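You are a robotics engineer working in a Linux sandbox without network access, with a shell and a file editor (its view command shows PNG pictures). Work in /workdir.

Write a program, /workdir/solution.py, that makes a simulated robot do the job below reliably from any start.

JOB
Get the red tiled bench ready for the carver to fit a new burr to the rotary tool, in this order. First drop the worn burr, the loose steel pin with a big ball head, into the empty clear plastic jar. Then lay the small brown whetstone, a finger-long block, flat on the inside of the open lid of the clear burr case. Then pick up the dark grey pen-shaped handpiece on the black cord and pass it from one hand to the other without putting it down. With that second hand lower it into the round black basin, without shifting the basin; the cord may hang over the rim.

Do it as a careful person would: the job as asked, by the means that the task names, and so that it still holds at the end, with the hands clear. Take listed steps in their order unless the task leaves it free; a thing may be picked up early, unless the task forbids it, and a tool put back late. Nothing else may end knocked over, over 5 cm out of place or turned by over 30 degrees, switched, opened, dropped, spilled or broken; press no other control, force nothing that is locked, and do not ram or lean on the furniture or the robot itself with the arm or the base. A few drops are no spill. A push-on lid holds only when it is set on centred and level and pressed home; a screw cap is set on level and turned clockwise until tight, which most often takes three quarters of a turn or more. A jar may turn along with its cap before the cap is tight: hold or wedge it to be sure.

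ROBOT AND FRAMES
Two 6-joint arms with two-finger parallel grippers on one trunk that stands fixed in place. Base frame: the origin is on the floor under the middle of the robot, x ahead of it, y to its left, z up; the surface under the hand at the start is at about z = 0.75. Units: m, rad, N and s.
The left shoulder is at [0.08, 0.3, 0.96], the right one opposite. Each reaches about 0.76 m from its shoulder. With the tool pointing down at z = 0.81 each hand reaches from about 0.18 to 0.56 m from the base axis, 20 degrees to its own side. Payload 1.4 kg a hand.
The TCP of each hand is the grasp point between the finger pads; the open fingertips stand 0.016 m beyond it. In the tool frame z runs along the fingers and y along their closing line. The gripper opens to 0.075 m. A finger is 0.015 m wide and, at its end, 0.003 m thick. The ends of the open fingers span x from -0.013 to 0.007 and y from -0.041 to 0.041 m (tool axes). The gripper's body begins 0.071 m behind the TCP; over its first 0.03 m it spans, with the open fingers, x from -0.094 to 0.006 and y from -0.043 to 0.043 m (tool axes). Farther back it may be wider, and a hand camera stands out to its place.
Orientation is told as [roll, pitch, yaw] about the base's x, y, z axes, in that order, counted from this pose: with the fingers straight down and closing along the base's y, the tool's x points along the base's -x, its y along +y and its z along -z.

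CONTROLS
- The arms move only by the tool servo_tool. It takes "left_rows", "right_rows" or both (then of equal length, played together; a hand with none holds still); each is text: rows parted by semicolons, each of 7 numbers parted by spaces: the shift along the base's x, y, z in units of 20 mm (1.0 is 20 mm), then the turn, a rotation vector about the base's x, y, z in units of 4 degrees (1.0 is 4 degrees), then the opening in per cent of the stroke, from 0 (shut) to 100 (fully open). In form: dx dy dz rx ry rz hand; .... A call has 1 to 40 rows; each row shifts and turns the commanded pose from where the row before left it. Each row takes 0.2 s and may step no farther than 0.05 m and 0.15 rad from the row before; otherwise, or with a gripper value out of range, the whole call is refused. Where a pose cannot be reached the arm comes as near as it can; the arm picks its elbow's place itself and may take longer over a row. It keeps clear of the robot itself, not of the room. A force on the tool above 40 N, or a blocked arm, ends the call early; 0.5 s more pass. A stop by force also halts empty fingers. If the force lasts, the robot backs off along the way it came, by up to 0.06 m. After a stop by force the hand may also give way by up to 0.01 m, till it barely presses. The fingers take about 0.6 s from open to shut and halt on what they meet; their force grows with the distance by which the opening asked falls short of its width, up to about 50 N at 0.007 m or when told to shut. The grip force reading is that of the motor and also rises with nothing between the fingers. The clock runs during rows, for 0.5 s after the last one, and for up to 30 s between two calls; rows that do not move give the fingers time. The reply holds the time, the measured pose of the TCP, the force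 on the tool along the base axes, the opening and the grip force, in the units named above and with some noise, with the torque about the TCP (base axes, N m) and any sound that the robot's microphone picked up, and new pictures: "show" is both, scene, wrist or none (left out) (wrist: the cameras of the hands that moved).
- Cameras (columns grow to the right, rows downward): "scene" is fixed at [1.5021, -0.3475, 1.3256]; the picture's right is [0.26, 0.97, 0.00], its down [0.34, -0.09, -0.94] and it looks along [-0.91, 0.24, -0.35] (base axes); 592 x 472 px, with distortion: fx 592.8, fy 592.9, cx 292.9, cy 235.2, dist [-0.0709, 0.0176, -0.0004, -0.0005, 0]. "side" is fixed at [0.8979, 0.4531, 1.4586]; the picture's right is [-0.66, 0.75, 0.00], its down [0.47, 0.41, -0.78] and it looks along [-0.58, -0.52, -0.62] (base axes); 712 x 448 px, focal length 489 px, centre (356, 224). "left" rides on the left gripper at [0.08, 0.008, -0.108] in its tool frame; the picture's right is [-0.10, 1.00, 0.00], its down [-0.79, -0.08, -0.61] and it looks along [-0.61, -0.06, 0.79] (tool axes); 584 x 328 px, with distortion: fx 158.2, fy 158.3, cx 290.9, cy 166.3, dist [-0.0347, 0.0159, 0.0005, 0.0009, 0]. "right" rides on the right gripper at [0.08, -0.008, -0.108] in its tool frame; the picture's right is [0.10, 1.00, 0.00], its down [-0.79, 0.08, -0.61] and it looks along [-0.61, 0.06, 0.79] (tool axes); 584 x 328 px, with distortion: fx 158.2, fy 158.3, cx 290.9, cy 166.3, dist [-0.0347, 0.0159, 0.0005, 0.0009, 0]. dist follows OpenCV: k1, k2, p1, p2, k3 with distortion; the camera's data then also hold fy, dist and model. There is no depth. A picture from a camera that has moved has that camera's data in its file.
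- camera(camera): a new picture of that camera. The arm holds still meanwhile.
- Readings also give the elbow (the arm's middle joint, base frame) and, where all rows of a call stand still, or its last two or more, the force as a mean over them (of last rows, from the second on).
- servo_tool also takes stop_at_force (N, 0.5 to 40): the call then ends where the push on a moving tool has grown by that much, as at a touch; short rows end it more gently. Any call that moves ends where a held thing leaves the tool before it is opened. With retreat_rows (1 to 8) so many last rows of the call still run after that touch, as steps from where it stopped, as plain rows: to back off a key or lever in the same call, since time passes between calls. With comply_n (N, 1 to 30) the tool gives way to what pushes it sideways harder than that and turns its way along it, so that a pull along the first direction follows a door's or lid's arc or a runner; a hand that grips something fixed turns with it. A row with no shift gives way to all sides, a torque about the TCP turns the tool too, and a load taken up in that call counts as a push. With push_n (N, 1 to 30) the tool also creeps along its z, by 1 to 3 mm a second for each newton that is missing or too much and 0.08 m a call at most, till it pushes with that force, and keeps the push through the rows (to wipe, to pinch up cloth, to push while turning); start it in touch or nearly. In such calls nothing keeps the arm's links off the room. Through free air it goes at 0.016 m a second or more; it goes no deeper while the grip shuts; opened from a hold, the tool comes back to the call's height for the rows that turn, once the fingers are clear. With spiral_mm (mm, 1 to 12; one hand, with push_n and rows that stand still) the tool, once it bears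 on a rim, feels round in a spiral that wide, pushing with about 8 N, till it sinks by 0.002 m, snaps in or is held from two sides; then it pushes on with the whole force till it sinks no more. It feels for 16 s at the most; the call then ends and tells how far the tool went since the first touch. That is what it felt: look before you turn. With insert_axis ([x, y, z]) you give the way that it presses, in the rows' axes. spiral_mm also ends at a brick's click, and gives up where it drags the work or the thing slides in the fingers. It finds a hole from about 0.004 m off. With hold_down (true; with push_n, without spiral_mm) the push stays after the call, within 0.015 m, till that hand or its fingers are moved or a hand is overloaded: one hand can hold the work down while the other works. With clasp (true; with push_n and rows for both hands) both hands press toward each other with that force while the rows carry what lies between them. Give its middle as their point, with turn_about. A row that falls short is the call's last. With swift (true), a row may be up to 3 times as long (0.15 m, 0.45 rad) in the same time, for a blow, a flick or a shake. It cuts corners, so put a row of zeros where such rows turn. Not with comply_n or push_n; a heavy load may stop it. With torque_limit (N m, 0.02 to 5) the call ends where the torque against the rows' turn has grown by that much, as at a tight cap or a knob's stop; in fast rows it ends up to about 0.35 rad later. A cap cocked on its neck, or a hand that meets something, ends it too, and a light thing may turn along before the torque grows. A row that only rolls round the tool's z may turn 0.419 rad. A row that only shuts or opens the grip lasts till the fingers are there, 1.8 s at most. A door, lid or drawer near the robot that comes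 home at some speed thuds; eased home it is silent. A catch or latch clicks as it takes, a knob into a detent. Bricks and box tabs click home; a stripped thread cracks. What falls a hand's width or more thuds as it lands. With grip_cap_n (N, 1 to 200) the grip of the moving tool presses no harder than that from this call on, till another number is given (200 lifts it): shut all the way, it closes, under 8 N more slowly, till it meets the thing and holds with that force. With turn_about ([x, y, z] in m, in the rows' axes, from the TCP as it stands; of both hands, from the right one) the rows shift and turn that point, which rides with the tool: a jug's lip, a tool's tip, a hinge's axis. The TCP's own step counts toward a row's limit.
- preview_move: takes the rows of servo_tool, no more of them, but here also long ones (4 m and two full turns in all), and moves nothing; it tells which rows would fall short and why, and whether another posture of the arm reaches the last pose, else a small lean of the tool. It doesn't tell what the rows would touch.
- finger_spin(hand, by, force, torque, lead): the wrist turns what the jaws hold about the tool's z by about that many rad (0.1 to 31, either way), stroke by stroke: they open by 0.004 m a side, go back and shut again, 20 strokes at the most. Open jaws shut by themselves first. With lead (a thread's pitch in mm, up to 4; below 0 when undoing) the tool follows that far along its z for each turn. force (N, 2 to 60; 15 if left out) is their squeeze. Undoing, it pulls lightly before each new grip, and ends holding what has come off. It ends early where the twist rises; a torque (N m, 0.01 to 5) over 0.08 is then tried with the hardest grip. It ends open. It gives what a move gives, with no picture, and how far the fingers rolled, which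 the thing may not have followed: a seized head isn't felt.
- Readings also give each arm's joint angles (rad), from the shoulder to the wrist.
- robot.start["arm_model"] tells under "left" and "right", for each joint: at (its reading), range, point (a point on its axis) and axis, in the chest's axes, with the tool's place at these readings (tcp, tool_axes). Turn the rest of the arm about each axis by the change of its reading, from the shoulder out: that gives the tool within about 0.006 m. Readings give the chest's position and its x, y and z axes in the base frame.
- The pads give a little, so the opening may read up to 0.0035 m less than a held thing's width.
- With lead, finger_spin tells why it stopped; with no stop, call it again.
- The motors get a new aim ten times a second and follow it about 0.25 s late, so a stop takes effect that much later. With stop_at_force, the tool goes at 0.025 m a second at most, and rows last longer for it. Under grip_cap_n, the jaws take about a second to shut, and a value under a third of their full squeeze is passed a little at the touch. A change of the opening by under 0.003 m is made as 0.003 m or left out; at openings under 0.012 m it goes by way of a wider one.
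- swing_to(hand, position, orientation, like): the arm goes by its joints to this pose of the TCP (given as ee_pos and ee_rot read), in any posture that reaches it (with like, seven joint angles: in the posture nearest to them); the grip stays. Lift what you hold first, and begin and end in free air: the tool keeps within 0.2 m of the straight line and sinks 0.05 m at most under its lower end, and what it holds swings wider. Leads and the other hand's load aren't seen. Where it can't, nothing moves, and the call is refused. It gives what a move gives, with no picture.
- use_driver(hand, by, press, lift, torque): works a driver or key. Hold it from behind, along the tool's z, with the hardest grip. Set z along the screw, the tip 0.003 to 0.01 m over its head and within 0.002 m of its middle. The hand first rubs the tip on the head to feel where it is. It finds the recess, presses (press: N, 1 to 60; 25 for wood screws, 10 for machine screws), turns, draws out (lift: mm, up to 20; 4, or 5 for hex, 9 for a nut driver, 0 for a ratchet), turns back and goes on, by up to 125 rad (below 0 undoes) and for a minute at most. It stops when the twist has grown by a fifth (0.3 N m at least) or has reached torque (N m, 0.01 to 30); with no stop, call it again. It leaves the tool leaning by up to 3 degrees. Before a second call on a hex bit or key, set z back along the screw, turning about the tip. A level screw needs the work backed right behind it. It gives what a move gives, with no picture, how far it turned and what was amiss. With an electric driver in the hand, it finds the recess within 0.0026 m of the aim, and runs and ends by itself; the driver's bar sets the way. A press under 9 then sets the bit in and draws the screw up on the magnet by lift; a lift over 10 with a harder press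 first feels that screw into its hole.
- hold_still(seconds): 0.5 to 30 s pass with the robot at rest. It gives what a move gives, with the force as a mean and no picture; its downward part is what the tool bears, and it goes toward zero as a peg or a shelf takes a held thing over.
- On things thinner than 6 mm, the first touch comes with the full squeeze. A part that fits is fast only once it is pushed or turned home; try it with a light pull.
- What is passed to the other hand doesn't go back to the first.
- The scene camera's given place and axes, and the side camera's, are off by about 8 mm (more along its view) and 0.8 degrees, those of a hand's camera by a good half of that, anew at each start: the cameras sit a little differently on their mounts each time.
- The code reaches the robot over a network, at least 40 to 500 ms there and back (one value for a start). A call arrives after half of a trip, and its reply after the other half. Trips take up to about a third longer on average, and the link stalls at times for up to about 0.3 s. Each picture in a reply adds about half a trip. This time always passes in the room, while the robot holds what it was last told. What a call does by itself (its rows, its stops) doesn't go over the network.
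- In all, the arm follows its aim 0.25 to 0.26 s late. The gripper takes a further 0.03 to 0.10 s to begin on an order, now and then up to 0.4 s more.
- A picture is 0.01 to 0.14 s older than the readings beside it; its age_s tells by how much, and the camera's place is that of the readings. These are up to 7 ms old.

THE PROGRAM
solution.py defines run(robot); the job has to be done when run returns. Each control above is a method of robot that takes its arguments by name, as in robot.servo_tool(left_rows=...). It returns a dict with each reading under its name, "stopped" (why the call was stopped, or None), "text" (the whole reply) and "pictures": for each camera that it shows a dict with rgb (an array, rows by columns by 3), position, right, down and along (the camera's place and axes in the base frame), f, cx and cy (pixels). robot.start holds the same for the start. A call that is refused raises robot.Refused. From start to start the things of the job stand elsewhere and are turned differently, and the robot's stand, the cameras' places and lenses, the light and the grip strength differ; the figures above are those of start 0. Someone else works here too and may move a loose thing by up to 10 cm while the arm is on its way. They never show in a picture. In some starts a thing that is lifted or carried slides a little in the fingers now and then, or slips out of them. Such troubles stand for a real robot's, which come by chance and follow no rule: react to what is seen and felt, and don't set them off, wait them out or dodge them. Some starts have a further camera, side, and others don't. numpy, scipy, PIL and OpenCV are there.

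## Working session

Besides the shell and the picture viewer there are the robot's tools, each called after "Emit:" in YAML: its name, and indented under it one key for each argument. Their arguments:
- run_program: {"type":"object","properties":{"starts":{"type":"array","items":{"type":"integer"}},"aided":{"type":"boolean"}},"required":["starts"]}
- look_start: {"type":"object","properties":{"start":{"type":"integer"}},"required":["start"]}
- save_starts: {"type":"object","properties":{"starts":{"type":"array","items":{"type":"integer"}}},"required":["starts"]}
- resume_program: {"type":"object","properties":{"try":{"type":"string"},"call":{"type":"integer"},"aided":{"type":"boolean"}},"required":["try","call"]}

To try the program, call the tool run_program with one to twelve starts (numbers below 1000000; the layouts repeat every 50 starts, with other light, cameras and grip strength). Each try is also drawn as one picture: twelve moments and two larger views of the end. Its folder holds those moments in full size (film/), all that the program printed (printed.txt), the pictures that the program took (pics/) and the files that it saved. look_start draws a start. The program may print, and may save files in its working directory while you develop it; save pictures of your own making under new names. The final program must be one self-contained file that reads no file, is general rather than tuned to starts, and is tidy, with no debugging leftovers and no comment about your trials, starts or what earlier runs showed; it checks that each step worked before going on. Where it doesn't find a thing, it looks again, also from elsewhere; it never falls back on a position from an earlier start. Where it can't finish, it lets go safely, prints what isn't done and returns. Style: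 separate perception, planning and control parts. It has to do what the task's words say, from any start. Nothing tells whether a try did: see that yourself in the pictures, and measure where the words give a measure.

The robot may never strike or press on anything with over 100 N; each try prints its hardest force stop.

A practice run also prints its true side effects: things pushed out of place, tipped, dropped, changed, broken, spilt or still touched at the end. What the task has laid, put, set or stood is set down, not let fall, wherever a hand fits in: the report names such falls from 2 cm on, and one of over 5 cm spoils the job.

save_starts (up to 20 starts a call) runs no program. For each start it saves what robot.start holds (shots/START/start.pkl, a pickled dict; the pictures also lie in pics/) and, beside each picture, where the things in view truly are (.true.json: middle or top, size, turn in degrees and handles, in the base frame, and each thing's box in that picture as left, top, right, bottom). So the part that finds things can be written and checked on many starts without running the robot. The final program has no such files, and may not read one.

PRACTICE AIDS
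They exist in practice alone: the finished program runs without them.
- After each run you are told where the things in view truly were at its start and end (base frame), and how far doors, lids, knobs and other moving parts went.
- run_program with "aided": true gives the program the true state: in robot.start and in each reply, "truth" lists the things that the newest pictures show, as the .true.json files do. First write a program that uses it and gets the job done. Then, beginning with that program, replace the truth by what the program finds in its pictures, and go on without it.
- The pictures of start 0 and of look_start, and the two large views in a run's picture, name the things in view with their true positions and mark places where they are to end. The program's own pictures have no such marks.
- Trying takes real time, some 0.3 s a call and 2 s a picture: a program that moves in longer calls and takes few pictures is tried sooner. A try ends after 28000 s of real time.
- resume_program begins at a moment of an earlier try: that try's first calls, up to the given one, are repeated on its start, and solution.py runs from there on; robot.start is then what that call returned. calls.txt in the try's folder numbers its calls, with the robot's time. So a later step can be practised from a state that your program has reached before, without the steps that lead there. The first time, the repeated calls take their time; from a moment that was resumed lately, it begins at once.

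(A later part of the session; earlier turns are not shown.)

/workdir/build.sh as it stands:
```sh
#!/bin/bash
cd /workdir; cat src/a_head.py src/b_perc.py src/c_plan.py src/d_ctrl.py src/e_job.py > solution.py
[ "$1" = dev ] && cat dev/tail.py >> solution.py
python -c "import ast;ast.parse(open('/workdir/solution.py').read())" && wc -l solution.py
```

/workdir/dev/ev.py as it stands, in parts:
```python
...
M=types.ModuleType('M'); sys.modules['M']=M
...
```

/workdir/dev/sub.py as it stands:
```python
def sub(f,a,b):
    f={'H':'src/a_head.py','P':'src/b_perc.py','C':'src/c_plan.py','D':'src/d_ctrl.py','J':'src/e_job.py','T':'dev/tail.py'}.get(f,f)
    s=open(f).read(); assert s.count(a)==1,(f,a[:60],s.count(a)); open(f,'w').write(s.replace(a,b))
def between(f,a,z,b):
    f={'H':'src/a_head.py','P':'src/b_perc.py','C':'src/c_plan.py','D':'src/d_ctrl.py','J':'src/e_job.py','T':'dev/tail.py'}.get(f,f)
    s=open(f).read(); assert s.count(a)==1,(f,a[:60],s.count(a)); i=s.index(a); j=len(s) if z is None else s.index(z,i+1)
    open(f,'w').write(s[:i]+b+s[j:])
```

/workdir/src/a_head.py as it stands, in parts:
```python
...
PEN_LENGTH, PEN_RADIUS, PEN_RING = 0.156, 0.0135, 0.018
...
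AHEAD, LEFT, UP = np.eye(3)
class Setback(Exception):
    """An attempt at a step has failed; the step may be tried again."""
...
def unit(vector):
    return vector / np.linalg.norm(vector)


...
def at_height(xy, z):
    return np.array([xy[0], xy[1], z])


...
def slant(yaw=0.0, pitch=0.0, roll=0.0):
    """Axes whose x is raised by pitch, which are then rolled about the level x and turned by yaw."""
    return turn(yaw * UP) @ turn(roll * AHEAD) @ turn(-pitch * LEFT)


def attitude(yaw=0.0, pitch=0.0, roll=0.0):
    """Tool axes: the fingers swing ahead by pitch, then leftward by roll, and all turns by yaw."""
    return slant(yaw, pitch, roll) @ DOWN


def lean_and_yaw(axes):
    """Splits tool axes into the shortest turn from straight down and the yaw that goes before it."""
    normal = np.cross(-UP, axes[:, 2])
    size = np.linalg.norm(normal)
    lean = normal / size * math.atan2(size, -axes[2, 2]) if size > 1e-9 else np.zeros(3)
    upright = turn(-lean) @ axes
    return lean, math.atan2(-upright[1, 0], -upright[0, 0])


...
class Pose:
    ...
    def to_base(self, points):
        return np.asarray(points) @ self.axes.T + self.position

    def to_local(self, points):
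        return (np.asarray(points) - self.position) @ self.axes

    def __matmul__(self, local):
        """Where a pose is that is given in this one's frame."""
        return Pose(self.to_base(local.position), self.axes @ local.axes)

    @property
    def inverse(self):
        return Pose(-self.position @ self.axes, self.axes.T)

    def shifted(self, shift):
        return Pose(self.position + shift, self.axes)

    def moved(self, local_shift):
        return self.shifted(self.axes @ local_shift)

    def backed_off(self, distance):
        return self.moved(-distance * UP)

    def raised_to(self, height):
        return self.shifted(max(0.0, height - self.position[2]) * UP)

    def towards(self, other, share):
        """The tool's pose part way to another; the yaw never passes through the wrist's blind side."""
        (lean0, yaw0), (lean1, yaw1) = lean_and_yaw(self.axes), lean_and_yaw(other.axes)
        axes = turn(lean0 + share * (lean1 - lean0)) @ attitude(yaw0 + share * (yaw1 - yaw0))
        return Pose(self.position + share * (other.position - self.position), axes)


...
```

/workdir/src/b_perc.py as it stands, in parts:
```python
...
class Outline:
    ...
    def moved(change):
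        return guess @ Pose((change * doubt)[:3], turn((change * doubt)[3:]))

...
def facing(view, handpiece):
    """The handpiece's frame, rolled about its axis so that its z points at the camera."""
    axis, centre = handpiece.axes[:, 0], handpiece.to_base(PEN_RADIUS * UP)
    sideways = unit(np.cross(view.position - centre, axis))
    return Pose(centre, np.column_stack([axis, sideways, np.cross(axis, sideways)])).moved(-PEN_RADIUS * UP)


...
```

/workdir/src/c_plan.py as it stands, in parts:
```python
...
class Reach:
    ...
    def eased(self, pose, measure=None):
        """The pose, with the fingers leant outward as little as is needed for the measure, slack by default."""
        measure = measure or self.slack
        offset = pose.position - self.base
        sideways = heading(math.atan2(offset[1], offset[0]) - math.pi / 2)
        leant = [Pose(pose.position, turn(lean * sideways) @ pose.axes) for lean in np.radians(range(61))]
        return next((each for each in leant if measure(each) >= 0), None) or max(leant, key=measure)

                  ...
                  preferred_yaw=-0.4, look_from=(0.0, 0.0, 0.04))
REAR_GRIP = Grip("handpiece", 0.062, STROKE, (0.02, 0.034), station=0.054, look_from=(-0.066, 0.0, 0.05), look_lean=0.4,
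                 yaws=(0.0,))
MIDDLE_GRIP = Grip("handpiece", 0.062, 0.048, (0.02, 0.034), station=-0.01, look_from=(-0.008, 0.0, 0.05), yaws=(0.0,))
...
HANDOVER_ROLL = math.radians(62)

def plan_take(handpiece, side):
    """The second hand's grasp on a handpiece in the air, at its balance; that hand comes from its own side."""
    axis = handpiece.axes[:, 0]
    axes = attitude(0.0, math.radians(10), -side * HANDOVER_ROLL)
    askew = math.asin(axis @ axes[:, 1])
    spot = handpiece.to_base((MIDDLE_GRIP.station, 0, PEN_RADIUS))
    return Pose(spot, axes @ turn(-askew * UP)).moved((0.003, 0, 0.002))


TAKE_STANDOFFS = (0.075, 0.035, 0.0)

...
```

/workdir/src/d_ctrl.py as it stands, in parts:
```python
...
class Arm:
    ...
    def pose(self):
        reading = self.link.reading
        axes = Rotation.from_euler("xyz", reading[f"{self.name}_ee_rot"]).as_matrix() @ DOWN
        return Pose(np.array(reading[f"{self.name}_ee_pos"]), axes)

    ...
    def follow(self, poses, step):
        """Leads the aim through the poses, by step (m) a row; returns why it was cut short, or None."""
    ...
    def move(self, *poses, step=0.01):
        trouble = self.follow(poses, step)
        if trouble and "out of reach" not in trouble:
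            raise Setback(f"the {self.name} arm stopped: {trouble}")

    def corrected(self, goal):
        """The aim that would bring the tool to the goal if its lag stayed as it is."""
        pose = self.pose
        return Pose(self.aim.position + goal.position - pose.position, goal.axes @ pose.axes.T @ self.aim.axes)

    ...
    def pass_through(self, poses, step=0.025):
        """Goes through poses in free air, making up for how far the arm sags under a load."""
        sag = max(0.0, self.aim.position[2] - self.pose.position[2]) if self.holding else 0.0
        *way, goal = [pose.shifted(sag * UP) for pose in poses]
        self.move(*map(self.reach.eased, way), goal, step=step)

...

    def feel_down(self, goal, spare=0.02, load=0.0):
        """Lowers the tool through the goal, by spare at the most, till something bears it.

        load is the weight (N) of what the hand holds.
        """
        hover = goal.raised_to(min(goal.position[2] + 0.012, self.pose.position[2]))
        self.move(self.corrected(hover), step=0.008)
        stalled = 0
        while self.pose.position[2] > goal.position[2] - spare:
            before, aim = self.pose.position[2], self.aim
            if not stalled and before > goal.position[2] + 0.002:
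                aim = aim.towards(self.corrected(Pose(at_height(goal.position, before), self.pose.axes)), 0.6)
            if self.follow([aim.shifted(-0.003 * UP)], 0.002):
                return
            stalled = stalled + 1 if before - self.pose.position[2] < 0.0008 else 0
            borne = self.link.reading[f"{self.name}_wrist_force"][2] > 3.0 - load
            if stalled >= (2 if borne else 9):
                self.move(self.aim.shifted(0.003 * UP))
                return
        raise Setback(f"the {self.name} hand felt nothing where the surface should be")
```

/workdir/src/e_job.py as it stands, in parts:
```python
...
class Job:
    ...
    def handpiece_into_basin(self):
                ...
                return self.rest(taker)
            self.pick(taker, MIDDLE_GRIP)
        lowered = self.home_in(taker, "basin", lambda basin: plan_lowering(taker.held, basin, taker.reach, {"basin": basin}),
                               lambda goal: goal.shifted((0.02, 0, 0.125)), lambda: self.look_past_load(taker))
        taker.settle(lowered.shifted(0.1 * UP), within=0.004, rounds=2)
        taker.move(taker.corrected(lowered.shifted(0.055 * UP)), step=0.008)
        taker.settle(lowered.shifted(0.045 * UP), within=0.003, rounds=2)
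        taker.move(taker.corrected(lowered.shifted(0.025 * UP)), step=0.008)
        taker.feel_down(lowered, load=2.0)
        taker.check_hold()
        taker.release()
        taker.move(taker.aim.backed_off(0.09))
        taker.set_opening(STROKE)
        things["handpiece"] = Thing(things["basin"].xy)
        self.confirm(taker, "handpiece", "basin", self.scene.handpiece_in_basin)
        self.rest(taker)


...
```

```bash
cd /workdir && python - <<'EOF'
import sys; sys.path.insert(0,'dev')
from sub import *
between('C','def plan_take(','TAKE_STANDOFFS = ','''def plan_take(handpiece, side):
    """The second hand's grasp on a handpiece in the air, at its balance; that hand comes from its own side."""
    axes = axes_along(handpiece.axes[:, 0], slant(roll=-side * HANDOVER_ROLL)[:, 2]) @ attitude(pitch=math.radians(10))
    return Pose(handpiece.to_base((MIDDLE_GRIP.station, 0, PEN_RADIUS)), axes).moved((0.003, 0, 0.002))


''')
sub('H','def lean_and_yaw(axes):','''def axes_along(x, rough_z):
    """Axes with the given x, whose z comes as near as it can to rough_z."""
    y = unit(np.cross(rough_z, x))
    return np.column_stack([x, y, np.cross(x, y)])


def lean_and_yaw(axes):''')
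sub('P','''    axis, centre = handpiece.axes[:, 0], handpiece.to_base(PEN_RADIUS * UP)
    sideways = unit(np.cross(view.position - centre, axis))
    return Pose(centre, np.column_stack([axis, sideways, np.cross(axis, sideways)])).moved(-PEN_RADIUS * UP)''','''    centre = handpiece.to_base(PEN_RADIUS * UP)
    return Pose(centre, axes_along(handpiece.axes[:, 0], view.position - centre)).moved(-PEN_RADIUS * UP)''')
sub('C','station=0.054, look_from=(-0.066,','station=0.057, look_from=(-0.069,')
between('D','    def feel_down(',None,'''    def feel_down(self, goal, spare=0.02, load=0.0, give=math.inf):
        """Lowers the tool through the goal, by spare at the most, till something bears it.

        load is the weight (N) of what the hand holds, give how far that may yield in the fingers once it is borne.
        """
        self.move(self.corrected(goal.raised_to(min(goal.position[2] + 0.012, self.height))), step=0.008)
        stalled, borne_from = 0, -math.inf
        while self.height > goal.position[2] - spare:
            before, aim = self.height, self.aim
            if not stalled and before > goal.position[2] + 0.002:
                aim = aim.towards(self.corrected(Pose(at_height(goal.position, before), self.pose.axes)), 0.6)
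            if self.follow([aim.shifted(-0.003 * UP)], 0.002):
                return
            stalled = stalled + 1 if before - self.height < 0.0008 else 0
            borne = self.link.reading[f"{self.name}_wrist_force"][2] > 3.0 - load
            borne_from = max(borne_from, self.height) if borne else -math.inf
            if stalled >= (2 if borne else 9) or self.height < min(borne_from - give, goal.position[2] + 0.004):
                self.move(self.aim.shifted(0.003 * UP))
                return
        raise Setback(f"the {self.name} hand felt nothing where the surface should be")
''')
sub('D','''    @property
    def opening(self):''','''    @property
    def height(self):
        return self.pose.position[2]

    @property
    def opening(self):''')
sub('D','self.aim.position[2] - self.pose.position[2])','self.aim.position[2] - self.height)')
sub('J','''        taker.feel_down(lowered, load=2.0)
''','''        taker.feel_down(lowered, load=1.7, give=0.003)
''')
sub('J','''        taker.move(taker.aim.backed_off(0.09))
''','''        taker.move(taker.reach.eased(taker.aim.shifted(0.08 * axes_along(taker.pose.axes[:, 1], UP)[:, 2])))
''')
EOF
./build.sh dev; python -c "import solution"; rm -f notes.txt; cd dev; python - <<'EOF'
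from ev import *
exec(open('/workdir/src/c_plan.py').read(),M.__dict__)
print(M.plan_take(M.Pose(np.zeros(3),np.eye(3)),1).axes-M.attitude(0,math.radians(10),-M.HANDOVER_ROLL))
EOF
```

```text
1491 solution.py
[[0. 0. 0.]
 [0. 0. 0.]
 [0. 0. 0.]]
```

Emit:
run_program:
  starts: [6,20,22,56,69,77,52,74]
  aided: true

```text
start 6: the program ran to its end; ended at 260 s after 167 calls; force stops 0; side effects: none; picture: runs/017_start6/film.png
truly, at the start (base frame, m): round burr middle [0.356, -0.17, 0.753], turned -90.0 degrees; plastic jar top [0.45, -0.35, 0.753], turned -90.0 degrees; small whetstone middle [0.334, 0.334, 0.757], turned 14.0 degrees; burr case lid top [0.463, 0.23, 0.754], turned -90.0 degrees; rotary handpiece middle [0.49, -0.21, 0.763], turned -90.0 degrees; black rubber basin top [0.47, 0.02, 0.754], turned -90.0 degrees; plastic jar middle [0.45, -0.35, 0.797], turned -90.0 degrees; black rubber basin middle [0.47, 0.02, 0.786], turned -90.0 degrees; burr case lid middle [0.463, 0.23, 0.753], turned to 180.0 degrees (shut 0.0, open 180.0); needle burr middle [0.543, 0.181, 0.772], turned -90.0 degrees; burr rack middle [0.53, 0.23, 0.762], turned to 38.7 degrees (shut 0.0, open 75.0); burr case middle [0.54, 0.23, 0.756], turned -90.0 degrees; collet ring middle [0.491, -0.21, 0.763], turned to 0.0 degrees (shut 0.0, open 60.0); glue bottle middle [0.4, 0.45, 0.799], turned -90.0 degrees; handpiece rest middle [0.61, -0.45, 0.765], turned -90.0 degrees
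truly, at the end (base frame, m): round burr middle [0.445, -0.339, 0.757], turned 111.0 degrees; plastic jar top [0.449, -0.35, 0.753], turned -90.0 degrees; small whetstone middle [0.454, 0.234, 0.761], turned -85.0 degrees; burr case lid top [0.46, 0.23, 0.754], turned -90.0 degrees; rotary handpiece middle [0.464, 0.013, 0.782], turned -42.0 degrees; black rubber basin top [0.47, 0.02, 0.754], turned -90.0 degrees; plastic jar middle [0.449, -0.35, 0.797], turned -90.0 degrees; glue bottle middle [0.4, 0.45, 0.799], turned -90.0 degrees; burr case lid middle [0.46, 0.23, 0.753], turned to 180.0 degrees (shut 0.0, open 180.0); needle burr middle [0.538, 0.268, 0.771], turned -90.0 degrees; ball burr middle [0.538, 0.274, 0.771], turned -90.0 degrees; drum burr middle [0.541, 0.28, 0.772], turned -90.0 degrees; flame burr middle [0.538, 0.256, 0.77], turned -90.0 degrees; cone burr middle [0.541, 0.262, 0.772], turned -90.0 degrees; drum burr middle [0.537, 0.251, 0.769], turned -90.0 degrees; ball burr middle [0.536, 0.245, 0.769], turned -90.0 degrees
truly, parts that move: burr case lid turns from 0 (shut) to 180 (open) degrees: 180 at the start, 180 to 180 on the way, 180 at the end; burr rack turns from 0 (shut) to 75 (open) degrees: 38.7 at the start, 38.1 to 38.7 on the way, 38.1 at the end; collet ring turns from 0 (shut) to 60 (open) degrees: 0 at the start, 0 to 0.6 on the way, 0 at the end; direction switch slides from 0 (shut) to 16 (open) mm: 0 at the start, 0 to 0 on the way, 0 at the end; burr case lid turns from 0 (shut) to 180 (open) degrees: 180 at the start, 180 to 180 on the way, 180 at the end; power switch turns from -14 (shut) to 14 (open) degrees: -14 at the start, -14 to -14 on the way, -14 at the end
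Done.

start 20: the program ran to its end; ended at 277 s after 189 calls; force stops 0; side effects: none; picture: runs/017_start20/film.png
truly, at the start (base frame, m): round burr middle [0.406, -0.12, 0.753], turned -90.0 degrees; plastic jar top [0.5, -0.3, 0.753], turned -90.0 degrees; small whetstone middle [0.375, 0.321, 0.757], turned 171.0 degrees; burr case lid top [0.513, 0.28, 0.754], turned -90.0 degrees; rotary handpiece middle [0.54, -0.16, 0.763], turned -90.0 degrees; black rubber basin top [0.52, 0.07, 0.754], turned -90.0 degrees; plastic jar middle [0.5, -0.3, 0.797], turned -90.0 degrees; burr case lid middle [0.513, 0.28, 0.753], turned to 180.0 degrees (shut 0.0, open 180.0); burr rack middle [0.58, 0.28, 0.762], turned to 38.7 degrees (shut 0.0, open 75.0); drum burr middle [0.59, 0.3, 0.77], turned -90.0 degrees; cone burr middle [0.593, 0.312, 0.772], turned -90.0 degrees; ball burr middle [0.591, 0.324, 0.771], turned -90.0 degrees; drum burr middle [0.593, 0.329, 0.772], turned -90.0 degrees; drum burr middle [0.593, 0.271, 0.772], turned -90.0 degrees; flame burr middle [0.593, 0.248, 0.772], turned -90.0 degrees; glue bottle middle [0.45, 0.5, 0.799], turned -90.0 degrees
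truly, at the end (base frame, m): round burr middle [0.494, -0.3, 0.757], turned -96.0 degrees; plastic jar top [0.5, -0.3, 0.753], turned -90.0 degrees; small whetstone middle [0.511, 0.28, 0.761], turned 90.0 degrees; burr case lid top [0.513, 0.28, 0.754], turned -90.0 degrees; rotary handpiece middle [0.528, 0.064, 0.785], turned 27.0 degrees; black rubber basin top [0.52, 0.07, 0.754], turned -90.0 degrees; plastic jar middle [0.5, -0.3, 0.797], turned -90.0 degrees; burr case lid middle [0.513, 0.28, 0.753], turned to 180.0 degrees (shut 0.0, open 180.0); glue bottle middle [0.45, 0.5, 0.799], turned -90.0 degrees; burr rack middle [0.58, 0.28, 0.762], turned to 38.4 degrees (shut 0.0, open 75.0); needle burr middle [0.591, 0.318, 0.771], turned -90.0 degrees; flame burr middle [0.591, 0.306, 0.77], turned -90.0 degrees; needle burr middle [0.594, 0.289, 0.772], turned -90.0 degrees; ball burr middle [0.589, 0.294, 0.769], turned -90.0 degrees; drum burr middle [0.59, 0.3, 0.77], turned -90.0 degrees; cone burr middle [0.59, 0.283, 0.77], turned -90.0 degrees
truly, parts that move: burr case lid turns from 0 (shut) to 180 (open) degrees: 180 at the start, 180 to 180 on the way, 180 at the end; burr rack turns from 0 (shut) to 75 (open) degrees: 38.7 at the start, 38.4 to 38.7 on the way, 38.4 at the end; collet ring turns from 0 (shut) to 60 (open) degrees: 0 at the start, 0 to 0.9 on the way, 0.2 at the end; burr case lid turns from 0 (shut) to 180 (open) degrees: 180 at the start, 180 to 180 on the way, 180 at the end; power switch turns from -14 (shut) to 14 (open) degrees: -14 at the start, -14 to -14 on the way, -14 at the end; direction switch slides from 0 (shut) to 16 (open) mm: 0 at the start, 0 to 0 on the way, 0 at the end
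Setback in laying the whetstone on the lid: the left arm stopped: stopped in row 16 (left hand): the held thing left the tool; the commanded pose is now the measured one.
Done.

start 22: the program ran to its end; ended at 238 s after 161 calls; force stops 0; side effects: none; picture: runs/017_start22/film.png
truly, at the start (base frame, m): round burr middle [0.406, -0.07, 0.753], turned -90.0 degrees; plastic jar top [0.5, -0.25, 0.753], turned -90.0 degrees; small whetstone middle [0.334, 0.342, 0.757], turned -103.0 degrees; burr case lid top [0.513, 0.33, 0.754], turned -90.0 degrees; rotary handpiece middle [0.54, -0.11, 0.763], turned -90.0 degrees; black rubber basin top [0.52, 0.12, 0.754], turned -90.0 degrees; plastic jar middle [0.5, -0.25, 0.797], turned -90.0 degrees; collet ring middle [0.541, -0.11, 0.763], turned to 0.0 degrees (shut 0.0, open 60.0); handpiece rest middle [0.66, -0.35, 0.765], turned -90.0 degrees; handpiece cord middle [0.696, -0.187, 0.757]; black rubber basin middle [0.52, 0.12, 0.786], turned -90.0 degrees; large whetstone middle [0.68, -0.58, 0.764], turned -10.0 degrees; power switch middle [0.837, -0.316, 0.842], turned to -14.0 degrees (shut -14.0, open 14.0); burr case lid middle [0.513, 0.33, 0.753], turned to 180.0 degrees (shut 0.0, open 180.0); direction switch middle [0.836, -0.368, 0.845], slid to 0.0 (shut 0.0, open 0.016)
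truly, at the end (base frame, m): round burr middle [0.492, -0.251, 0.757], turned 3.0 degrees; plastic jar top [0.499, -0.25, 0.753], turned -90.0 degrees; small whetstone middle [0.509, 0.328, 0.761], turned -89.0 degrees; burr case lid top [0.513, 0.33, 0.754], turned -90.0 degrees; rotary handpiece middle [0.519, 0.122, 0.784], turned 16.0 degrees; black rubber basin top [0.52, 0.12, 0.754], turned -90.0 degrees; plastic jar middle [0.499, -0.25, 0.797], turned -90.0 degrees; burr case lid middle [0.513, 0.33, 0.753], turned to 180.0 degrees (shut 0.0, open 180.0); collet ring middle [0.52, 0.122, 0.784], turned to -0.0 degrees (shut 0.0, open 60.0); burr rack middle [0.58, 0.33, 0.762], turned to 38.6 degrees (shut 0.0, open 75.0); black rubber basin middle [0.52, 0.12, 0.786], turned -90.0 degrees; drum burr middle [0.589, 0.292, 0.769], turned -90.0 degrees; ball burr middle [0.589, 0.316, 0.769], turned -90.0 degrees; needle burr middle [0.593, 0.281, 0.772], turned -90.0 degrees; flame burr middle [0.59, 0.327, 0.77], turned -90.0 degrees; flame burr middle [0.593, 0.298, 0.772], turned -90.0 degrees
truly, parts that move: collet ring turns from 0 (shut) to 60 (open) degrees: 0 at the start, 0 to 0 on the way, -0 at the end; power switch turns from -14 (shut) to 14 (open) degrees: -14 at the start, -14 to -14 on the way, -14 at the end; burr case lid turns from 0 (shut) to 180 (open) degrees: 180 at the start, 180 to 180 on the way, 180 at the end; direction switch slides from 0 (shut) to 16 (open) mm: 0 at the start, 0 to 0 on the way, 0 at the end; speed dial turns from 0 (shut) to 270 (open) degrees: 0 at the start, 0 to 0 on the way, 0 at the end; burr rack turns from 0 (shut) to 75 (open) degrees: 38.7 at the start, 38.6 to 38.7 on the way, 38.6 at the end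; burr case lid turns from 0 (shut) to 180 (open) degrees: 180 at the start, 180 to 180 on the way, 180 at the end
Done.

start 56: the program ran to its end; ended at 255 s after 163 calls; force stops 0; side effects: none; picture: runs/017_start56/film.png
truly, at the start (base frame, m): round burr middle [0.356, -0.17, 0.753], turned -90.0 degrees; plastic jar top [0.45, -0.35, 0.753], turned -90.0 degrees; small whetstone middle [0.334, 0.334, 0.757], turned 14.0 degrees; burr case lid top [0.463, 0.23, 0.754], turned -90.0 degrees; rotary handpiece middle [0.49, -0.21, 0.763], turned -90.0 degrees; black rubber basin top [0.47, 0.02, 0.754], turned -90.0 degrees; glue bottle middle [0.4, 0.45, 0.799], turned -90.0 degrees; burr case lid middle [0.463, 0.23, 0.753], turned to 180.0 degrees (shut 0.0, open 180.0); burr rack middle [0.53, 0.23, 0.762], turned to 38.7 degrees (shut 0.0, open 75.0); drum burr middle [0.543, 0.221, 0.772], turned -90.0 degrees; flame burr middle [0.543, 0.198, 0.772], turned -90.0 degrees; drum burr middle [0.539, 0.192, 0.769], turned -90.0 degrees; ball burr middle [0.542, 0.186, 0.771], turned -90.0 degrees; burr case middle [0.54, 0.23, 0.756], turned -90.0 degrees; collet ring middle [0.491, -0.21, 0.763], turned to 0.0 degrees (shut 0.0, open 60.0); needle burr middle [0.543, 0.181, 0.772], turned -90.0 degrees
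truly, at the end (base frame, m): round burr middle [0.445, -0.351, 0.757], turned -100.0 degrees; plastic jar top [0.45, -0.35, 0.753], turned -90.0 degrees; small whetstone middle [0.456, 0.235, 0.761], turned -87.0 degrees; burr case lid top [0.462, 0.23, 0.754], turned -90.0 degrees; rotary handpiece middle [0.467, 0.014, 0.783], turned -39.0 degrees; black rubber basin top [0.47, 0.02, 0.754], turned -90.0 degrees; plastic jar middle [0.45, -0.35, 0.797], turned -90.0 degrees; glue bottle middle [0.4, 0.45, 0.799], turned -90.0 degrees; burr case lid middle [0.462, 0.23, 0.753], turned to 180.0 degrees (shut 0.0, open 180.0); needle burr middle [0.541, 0.268, 0.77], turned -91.0 degrees; ball burr middle [0.541, 0.273, 0.77], turned -90.0 degrees; drum burr middle [0.543, 0.279, 0.772], turned -89.0 degrees; flame burr middle [0.54, 0.256, 0.77], turned -90.0 degrees; cone burr middle [0.543, 0.262, 0.772], turned -90.0 degrees; drum burr middle [0.539, 0.25, 0.769], turned -90.0 degrees; ball burr middle [0.539, 0.244, 0.769], turned -90.0 degrees
truly, parts that move: burr case lid turns from 0 (shut) to 180 (open) degrees: 180 at the start, 180 to 180 on the way, 180 at the end; burr rack turns from 0 (shut) to 75 (open) degrees: 38.7 at the start, 37.1 to 38.7 on the way, 37.1 at the end; collet ring turns from 0 (shut) to 60 (open) degrees: 0 at the start, 0 to 0.1 on the way, 0 at the end; power switch turns from -14 (shut) to 14 (open) degrees: -14 at the start, -14 to -14 on the way, -14 at the end; direction switch slides from 0 (shut) to 16 (open) mm: 0 at the start, 0 to 0 on the way, 0 at the end; burr case lid turns from 0 (shut) to 180 (open) degrees: 180 at the start, 180 to 180 on the way, 180 at the end
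Done.

start 69: the program ran to its end; ended at 291 s after 162 calls; force stops 0; side effects: none; picture: runs/017_start69/film.png
truly, at the start (base frame, m): round burr middle [0.456, -0.17, 0.753], turned -90.0 degrees; plastic jar top [0.55, -0.35, 0.753], turned -90.0 degrees; small whetstone middle [0.405, 0.081, 0.757], turned -34.0 degrees; burr case lid top [0.563, 0.23, 0.754], turned -90.0 degrees; rotary handpiece middle [0.59, -0.21, 0.763], turned -90.0 degrees; black rubber basin top [0.57, 0.02, 0.754], turned -90.0 degrees; glue bottle middle [0.5, 0.45, 0.799], turned -90.0 degrees; burr case lid middle [0.563, 0.23, 0.753], turned to 180.0 degrees (shut 0.0, open 180.0); marking scriber middle [0.43, 0.533, 0.759], turned -90.0 degrees; plastic jar middle [0.55, -0.35, 0.797], turned -90.0 degrees; burr rack middle [0.63, 0.23, 0.762], turned to 38.7 degrees (shut 0.0, open 75.0); needle burr middle [0.643, 0.239, 0.772], turned -90.0 degrees; cone burr middle [0.64, 0.233, 0.77], turned -90.0 degrees; flame burr middle [0.64, 0.227, 0.77], turned -90.0 degrees; ball burr middle [0.639, 0.215, 0.769], turned -90.0 degrees; drum burr middle [0.643, 0.221, 0.772], turned -90.0 degrees
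truly, at the end (base frame, m): round burr middle [0.545, -0.354, 0.757], turned -70.0 degrees; plastic jar top [0.55, -0.35, 0.753], turned -90.0 degrees; small whetstone middle [0.559, 0.224, 0.761], turned -87.0 degrees; burr case lid top [0.563, 0.23, 0.754], turned -90.0 degrees; rotary handpiece middle [0.571, 0.025, 0.785], turned 3.0 degrees; black rubber basin top [0.57, 0.02, 0.754], turned -90.0 degrees; plastic jar middle [0.55, -0.35, 0.797], turned -90.0 degrees; glue bottle middle [0.5, 0.45, 0.799], turned -90.0 degrees; burr case lid middle [0.563, 0.23, 0.753], turned to 180.0 degrees (shut 0.0, open 180.0); marking scriber middle [0.43, 0.533, 0.759], turned -90.0 degrees; needle burr middle [0.641, 0.268, 0.77], turned -90.0 degrees; burr rack middle [0.63, 0.23, 0.762], turned to 37.6 degrees (shut 0.0, open 75.0); flame burr middle [0.641, 0.256, 0.77], turned -90.0 degrees; ball burr middle [0.641, 0.273, 0.77], turned -90.0 degrees; drum burr middle [0.644, 0.279, 0.772], turned -90.0 degrees; drum burr middle [0.64, 0.25, 0.769], turned -90.0 degrees
truly, parts that move: burr case lid turns from 0 (shut) to 180 (open) degrees: 180 at the start, 180 to 180 on the way, 180 at the end; burr rack turns from 0 (shut) to 75 (open) degrees: 38.7 at the start, 37.6 to 38.7 on the way, 37.6 at the end; collet ring turns from 0 (shut) to 60 (open) degrees: 0 at the start, 0 to 0 on the way, 0 at the end; power switch turns from -14 (shut) to 14 (open) degrees: -14 at the start, -14 to -14 on the way, -14 at the end; direction switch slides from 0 (shut) to 16 (open) mm: 0 at the start, 0 to 0 on the way, 0 at the end; burr case lid turns from 0 (shut) to 180 (open) degrees: 180 at the start, 180 to 180 on the way, 180 at the end
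Done.

start 77: the program ran to its end; ended at 352 s after 190 calls; force stops 0; side effects: none; picture: runs/017_start77/film.png
truly, at the start (base frame, m): round burr middle [0.406, -0.07, 0.753], turned -90.0 degrees; plastic jar top [0.5, -0.25, 0.753], turned -90.0 degrees; small whetstone middle [0.399, 0.324, 0.757], turned 37.0 degrees; burr case lid top [0.513, 0.33, 0.754], turned -90.0 degrees; rotary handpiece middle [0.54, -0.11, 0.763], turned -90.0 degrees; black rubber basin top [0.52, 0.12, 0.754], turned -90.0 degrees; plastic jar middle [0.5, -0.25, 0.797], turned -90.0 degrees; collet ring middle [0.541, -0.11, 0.763], turned to 0.0 degrees (shut 0.0, open 60.0); handpiece rest middle [0.66, -0.35, 0.765], turned -90.0 degrees; handpiece cord middle [0.696, -0.187, 0.757]; black rubber basin middle [0.52, 0.12, 0.786], turned -90.0 degrees; large whetstone middle [0.68, -0.58, 0.764], turned -10.0 degrees; burr case lid middle [0.513, 0.33, 0.753], turned to 180.0 degrees (shut 0.0, open 180.0); power switch middle [0.837, -0.316, 0.842], turned to -14.0 degrees (shut -14.0, open 14.0)
truly, at the end (base frame, m): plastic jar top [0.5, -0.25, 0.753], turned -90.0 degrees; small whetstone middle [0.511, 0.331, 0.761], turned -87.0 degrees; burr case lid top [0.512, 0.33, 0.754], turned -90.0 degrees; rotary handpiece middle [0.522, 0.113, 0.785], turned -1.0 degrees; black rubber basin top [0.52, 0.12, 0.754], turned -90.0 degrees; plastic jar middle [0.5, -0.25, 0.797], turned -90.0 degrees; burr case lid middle [0.512, 0.33, 0.753], turned to 180.0 degrees (shut 0.0, open 180.0); black rubber basin middle [0.52, 0.12, 0.786], turned -90.0 degrees; burr rack middle [0.579, 0.33, 0.762], turned to 38.5 degrees (shut 0.0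, open 75.0); collet ring middle [0.523, 0.113, 0.785], turned to 0.0 degrees (shut 0.0, open 60.0); drum burr middle [0.588, 0.293, 0.769], turned -90.0 degrees; needle burr middle [0.592, 0.281, 0.772], turned -90.0 degrees; ball burr middle [0.588, 0.316, 0.769], turned -90.0 degrees; flame burr middle [0.589, 0.327, 0.77], turned -90.0 degrees; flame burr middle [0.592, 0.298, 0.772], turned -90.0 degrees; ball burr middle [0.591, 0.287, 0.771], turned -90.0 degrees
truly, parts that move: collet ring turns from 0 (shut) to 60 (open) degrees: 0 at the start, 0 to 0 on the way, 0 at the end; burr case lid turns from 0 (shut) to 180 (open) degrees: 180 at the start, 180 to 180 on the way, 180 at the end; power switch turns from -14 (shut) to 14 (open) degrees: -14 at the start, -14 to -14 on the way, -14 at the end; speed dial turns from 0 (shut) to 270 (open) degrees: 0 at the start, 0 to 0 on the way, 0 at the end; burr rack turns from 0 (shut) to 75 (open) degrees: 38.7 at the start, 38.5 to 38.7 on the way, 38.5 at the end; burr case lid turns from 0 (shut) to 180 (open) degrees: 180 at the start, 180 to 180 on the way, 180 at the end; direction switch slides from 0 (shut) to 16 (open) mm: 0 at the start, 0 to 0 on the way, 0 at the end
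Setback in finding the things: not found: jar.
Done.

start 52: the program ran to its end; ended at 234 s after 155 calls; force stops 0; side effects: none; picture: runs/017_start52/film.png
truly, at the start (base frame, m): round burr middle [0.356, -0.17, 0.753], turned -90.0 degrees; plastic jar top [0.45, -0.35, 0.753], turned -90.0 degrees; small whetstone middle [0.306, 0.179, 0.757], turned 47.0 degrees; burr case lid top [0.463, 0.23, 0.754], turned -90.0 degrees; rotary handpiece middle [0.49, -0.21, 0.763], turned -90.0 degrees; black rubber basin top [0.47, 0.02, 0.754], turned -90.0 degrees; glue bottle middle [0.4, 0.45, 0.799], turned -90.0 degrees; burr case lid middle [0.463, 0.23, 0.753], turned to 180.0 degrees (shut 0.0, open 180.0); drum burr middle [0.543, 0.279, 0.772], turned -90.0 degrees; burr rack middle [0.53, 0.23, 0.762], turned to 38.7 degrees (shut 0.0, open 75.0); drum burr middle [0.543, 0.221, 0.772], turned -90.0 degrees; burr case middle [0.54, 0.23, 0.756], turned -90.0 degrees; black rubber basin middle [0.47, 0.02, 0.786], turned -90.0 degrees; collet ring middle [0.491, -0.21, 0.763], turned to 0.0 degrees (shut 0.0, open 60.0); marking scriber middle [0.33, 0.533, 0.759], turned -90.0 degrees; plastic jar middle [0.45, -0.35, 0.797], turned -90.0 degrees
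truly, at the end (base frame, m): round burr middle [0.445, -0.347, 0.757], turned -99.0 degrees; plastic jar top [0.45, -0.35, 0.753], turned -90.0 degrees; small whetstone middle [0.461, 0.23, 0.761], turned -92.0 degrees; burr case lid top [0.463, 0.23, 0.754], turned -90.0 degrees; rotary handpiece middle [0.476, 0.021, 0.785], turned 19.0 degrees; black rubber basin top [0.47, 0.02, 0.754], turned -90.0 degrees; plastic jar middle [0.45, -0.35, 0.797], turned -90.0 degrees; glue bottle middle [0.4, 0.45, 0.799], turned -90.0 degrees; burr case lid middle [0.463, 0.23, 0.753], turned to 180.0 degrees (shut 0.0, open 180.0); needle burr middle [0.541, 0.268, 0.771], turned -90.0 degrees; ball burr middle [0.541, 0.273, 0.771], turned -90.0 degrees; drum burr middle [0.543, 0.279, 0.772], turned -90.0 degrees; flame burr middle [0.54, 0.256, 0.77], turned -90.0 degrees; cone burr middle [0.543, 0.262, 0.772], turned -90.0 degrees; drum burr middle [0.54, 0.25, 0.77], turned -90.0 degrees; ball burr middle [0.539, 0.244, 0.769], turned -90.0 degrees
truly, parts that move: burr case lid turns from 0 (shut) to 180 (open) degrees: 180 at the start, 180 to 180 on the way, 180 at the end; burr rack turns from 0 (shut) to 75 (open) degrees: 38.7 at the start, 38.5 to 38.7 on the way, 38.5 at the end; collet ring turns from 0 (shut) to 60 (open) degrees: 0 at the start, 0 to 0 on the way, -0 at the end; power switch turns from -14 (shut) to 14 (open) degrees: -14 at the start, -14 to -14 on the way, -14 at the end; direction switch slides from 0 (shut) to 16 (open) mm: 0 at the start, 0 to 0 on the way, 0 at the end
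Done.

start 74: the program ran to its end; ended at 253 s after 175 calls; force stops 0; side effects: none; picture: runs/017_start74/film.png
truly, at the start (base frame, m): round burr middle [0.456, -0.17, 0.753], turned -90.0 degrees; plastic jar top [0.55, -0.35, 0.753], turned -90.0 degrees; small whetstone middle [0.45, 0.191, 0.757], turned -156.0 degrees; burr case lid top [0.563, 0.23, 0.754], turned -90.0 degrees; rotary handpiece middle [0.59, -0.21, 0.763], turned -90.0 degrees; black rubber basin top [0.57, 0.02, 0.754], turned -90.0 degrees; glue bottle middle [0.5, 0.45, 0.799], turned -90.0 degrees; burr case lid middle [0.563, 0.23, 0.753], turned to 180.0 degrees (shut 0.0, open 180.0); marking scriber middle [0.43, 0.533, 0.759], turned -90.0 degrees; plastic jar middle [0.55, -0.35, 0.797], turned -90.0 degrees; needle burr middle [0.641, 0.268, 0.771], turned -90.0 degrees; ball burr middle [0.641, 0.273, 0.771], turned -90.0 degrees; burr rack middle [0.63, 0.23, 0.762], turned to 38.7 degrees (shut 0.0, open 75.0); flame burr middle [0.64, 0.256, 0.77], turned -90.0 degrees; cone burr middle [0.643, 0.262, 0.772], turned -90.0 degrees; drum burr middle [0.64, 0.25, 0.77], turned -90.0 degrees
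truly, at the end (base frame, m): round burr middle [0.552, -0.351, 0.757], turned -91.0 degrees; plastic jar top [0.549, -0.35, 0.753], turned -90.0 degrees; small whetstone middle [0.564, 0.23, 0.761], turned 91.0 degrees; burr case lid top [0.563, 0.23, 0.754], turned -90.0 degrees; rotary handpiece middle [0.569, 0.02, 0.784], turned -12.0 degrees; black rubber basin top [0.57, 0.02, 0.754], turned -90.0 degrees; plastic jar middle [0.549, -0.35, 0.797], turned -90.0 degrees; glue bottle middle [0.5, 0.45, 0.799], turned -90.0 degrees; burr case lid middle [0.563, 0.23, 0.753], turned to 180.0 degrees (shut 0.0, open 180.0); marking scriber middle [0.43, 0.533, 0.759], turned -90.0 degrees; needle burr middle [0.641, 0.268, 0.771], turned -90.0 degrees; burr rack middle [0.63, 0.23, 0.762], turned to 38.6 degrees (shut 0.0, open 75.0); ball burr middle [0.641, 0.273, 0.771], turned -90.0 degrees; flame burr middle [0.64, 0.256, 0.77], turned -90.0 degrees; drum burr middle [0.643, 0.279, 0.772], turned -90.0 degrees; drum burr middle [0.64, 0.25, 0.77], turned -90.0 degrees
truly, parts that move: burr case lid turns from 0 (shut) to 180 (open) degrees: 180 at the start, 180 to 180 on the way, 180 at the end; burr rack turns from 0 (shut) to 75 (open) degrees: 38.7 at the start, 38.6 to 38.7 on the way, 38.6 at the end; collet ring turns from 0 (shut) to 60 (open) degrees: 0 at the start, 0 to 0 on the way, -0 at the end; power switch turns from -14 (shut) to 14 (open) degrees: -14 at the start, -14 to -14 on the way, -14 at the end; direction switch slides from 0 (shut) to 16 (open) mm: 0 at the start, 0 to 0 on the way, 0 at the end
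Done.
```

```bash
cd /workdir; ls; wc -l src/*; cat build.sh; ls runs | tail -30
```

```text
__pycache__
build.sh
dev
pics
runs
shots
solution.py
src
start0
  188 src/a_head.py
  461 src/b_perc.py
  279 src/c_plan.py
  171 src/d_ctrl.py
  315 src/e_job.py
 1414 total
#!/bin/bash
cd /workdir; cat src/a_head.py src/b_perc.py src/c_plan.py src/d_ctrl.py src/e_job.py > solution.py
[ "$1" = dev ] && cat dev/tail.py >> solution.py
python -c "import ast;ast.parse(open('/workdir/solution.py').read())" && wc -l solution.py
013_start31
013_start32
013_start34
014_start26
014_start30
014_start32
015_start15
015_start20
015_start22
015_start26
015_start30
015_start32
015_start35
015_start7
016_start0
016_start10
016_start2
016_start26
016_start3
016_start32
016_start57
016_start6
017_start20
017_start22
017_start52
017_start56
017_start6
017_start69
017_start74
017_start77
```

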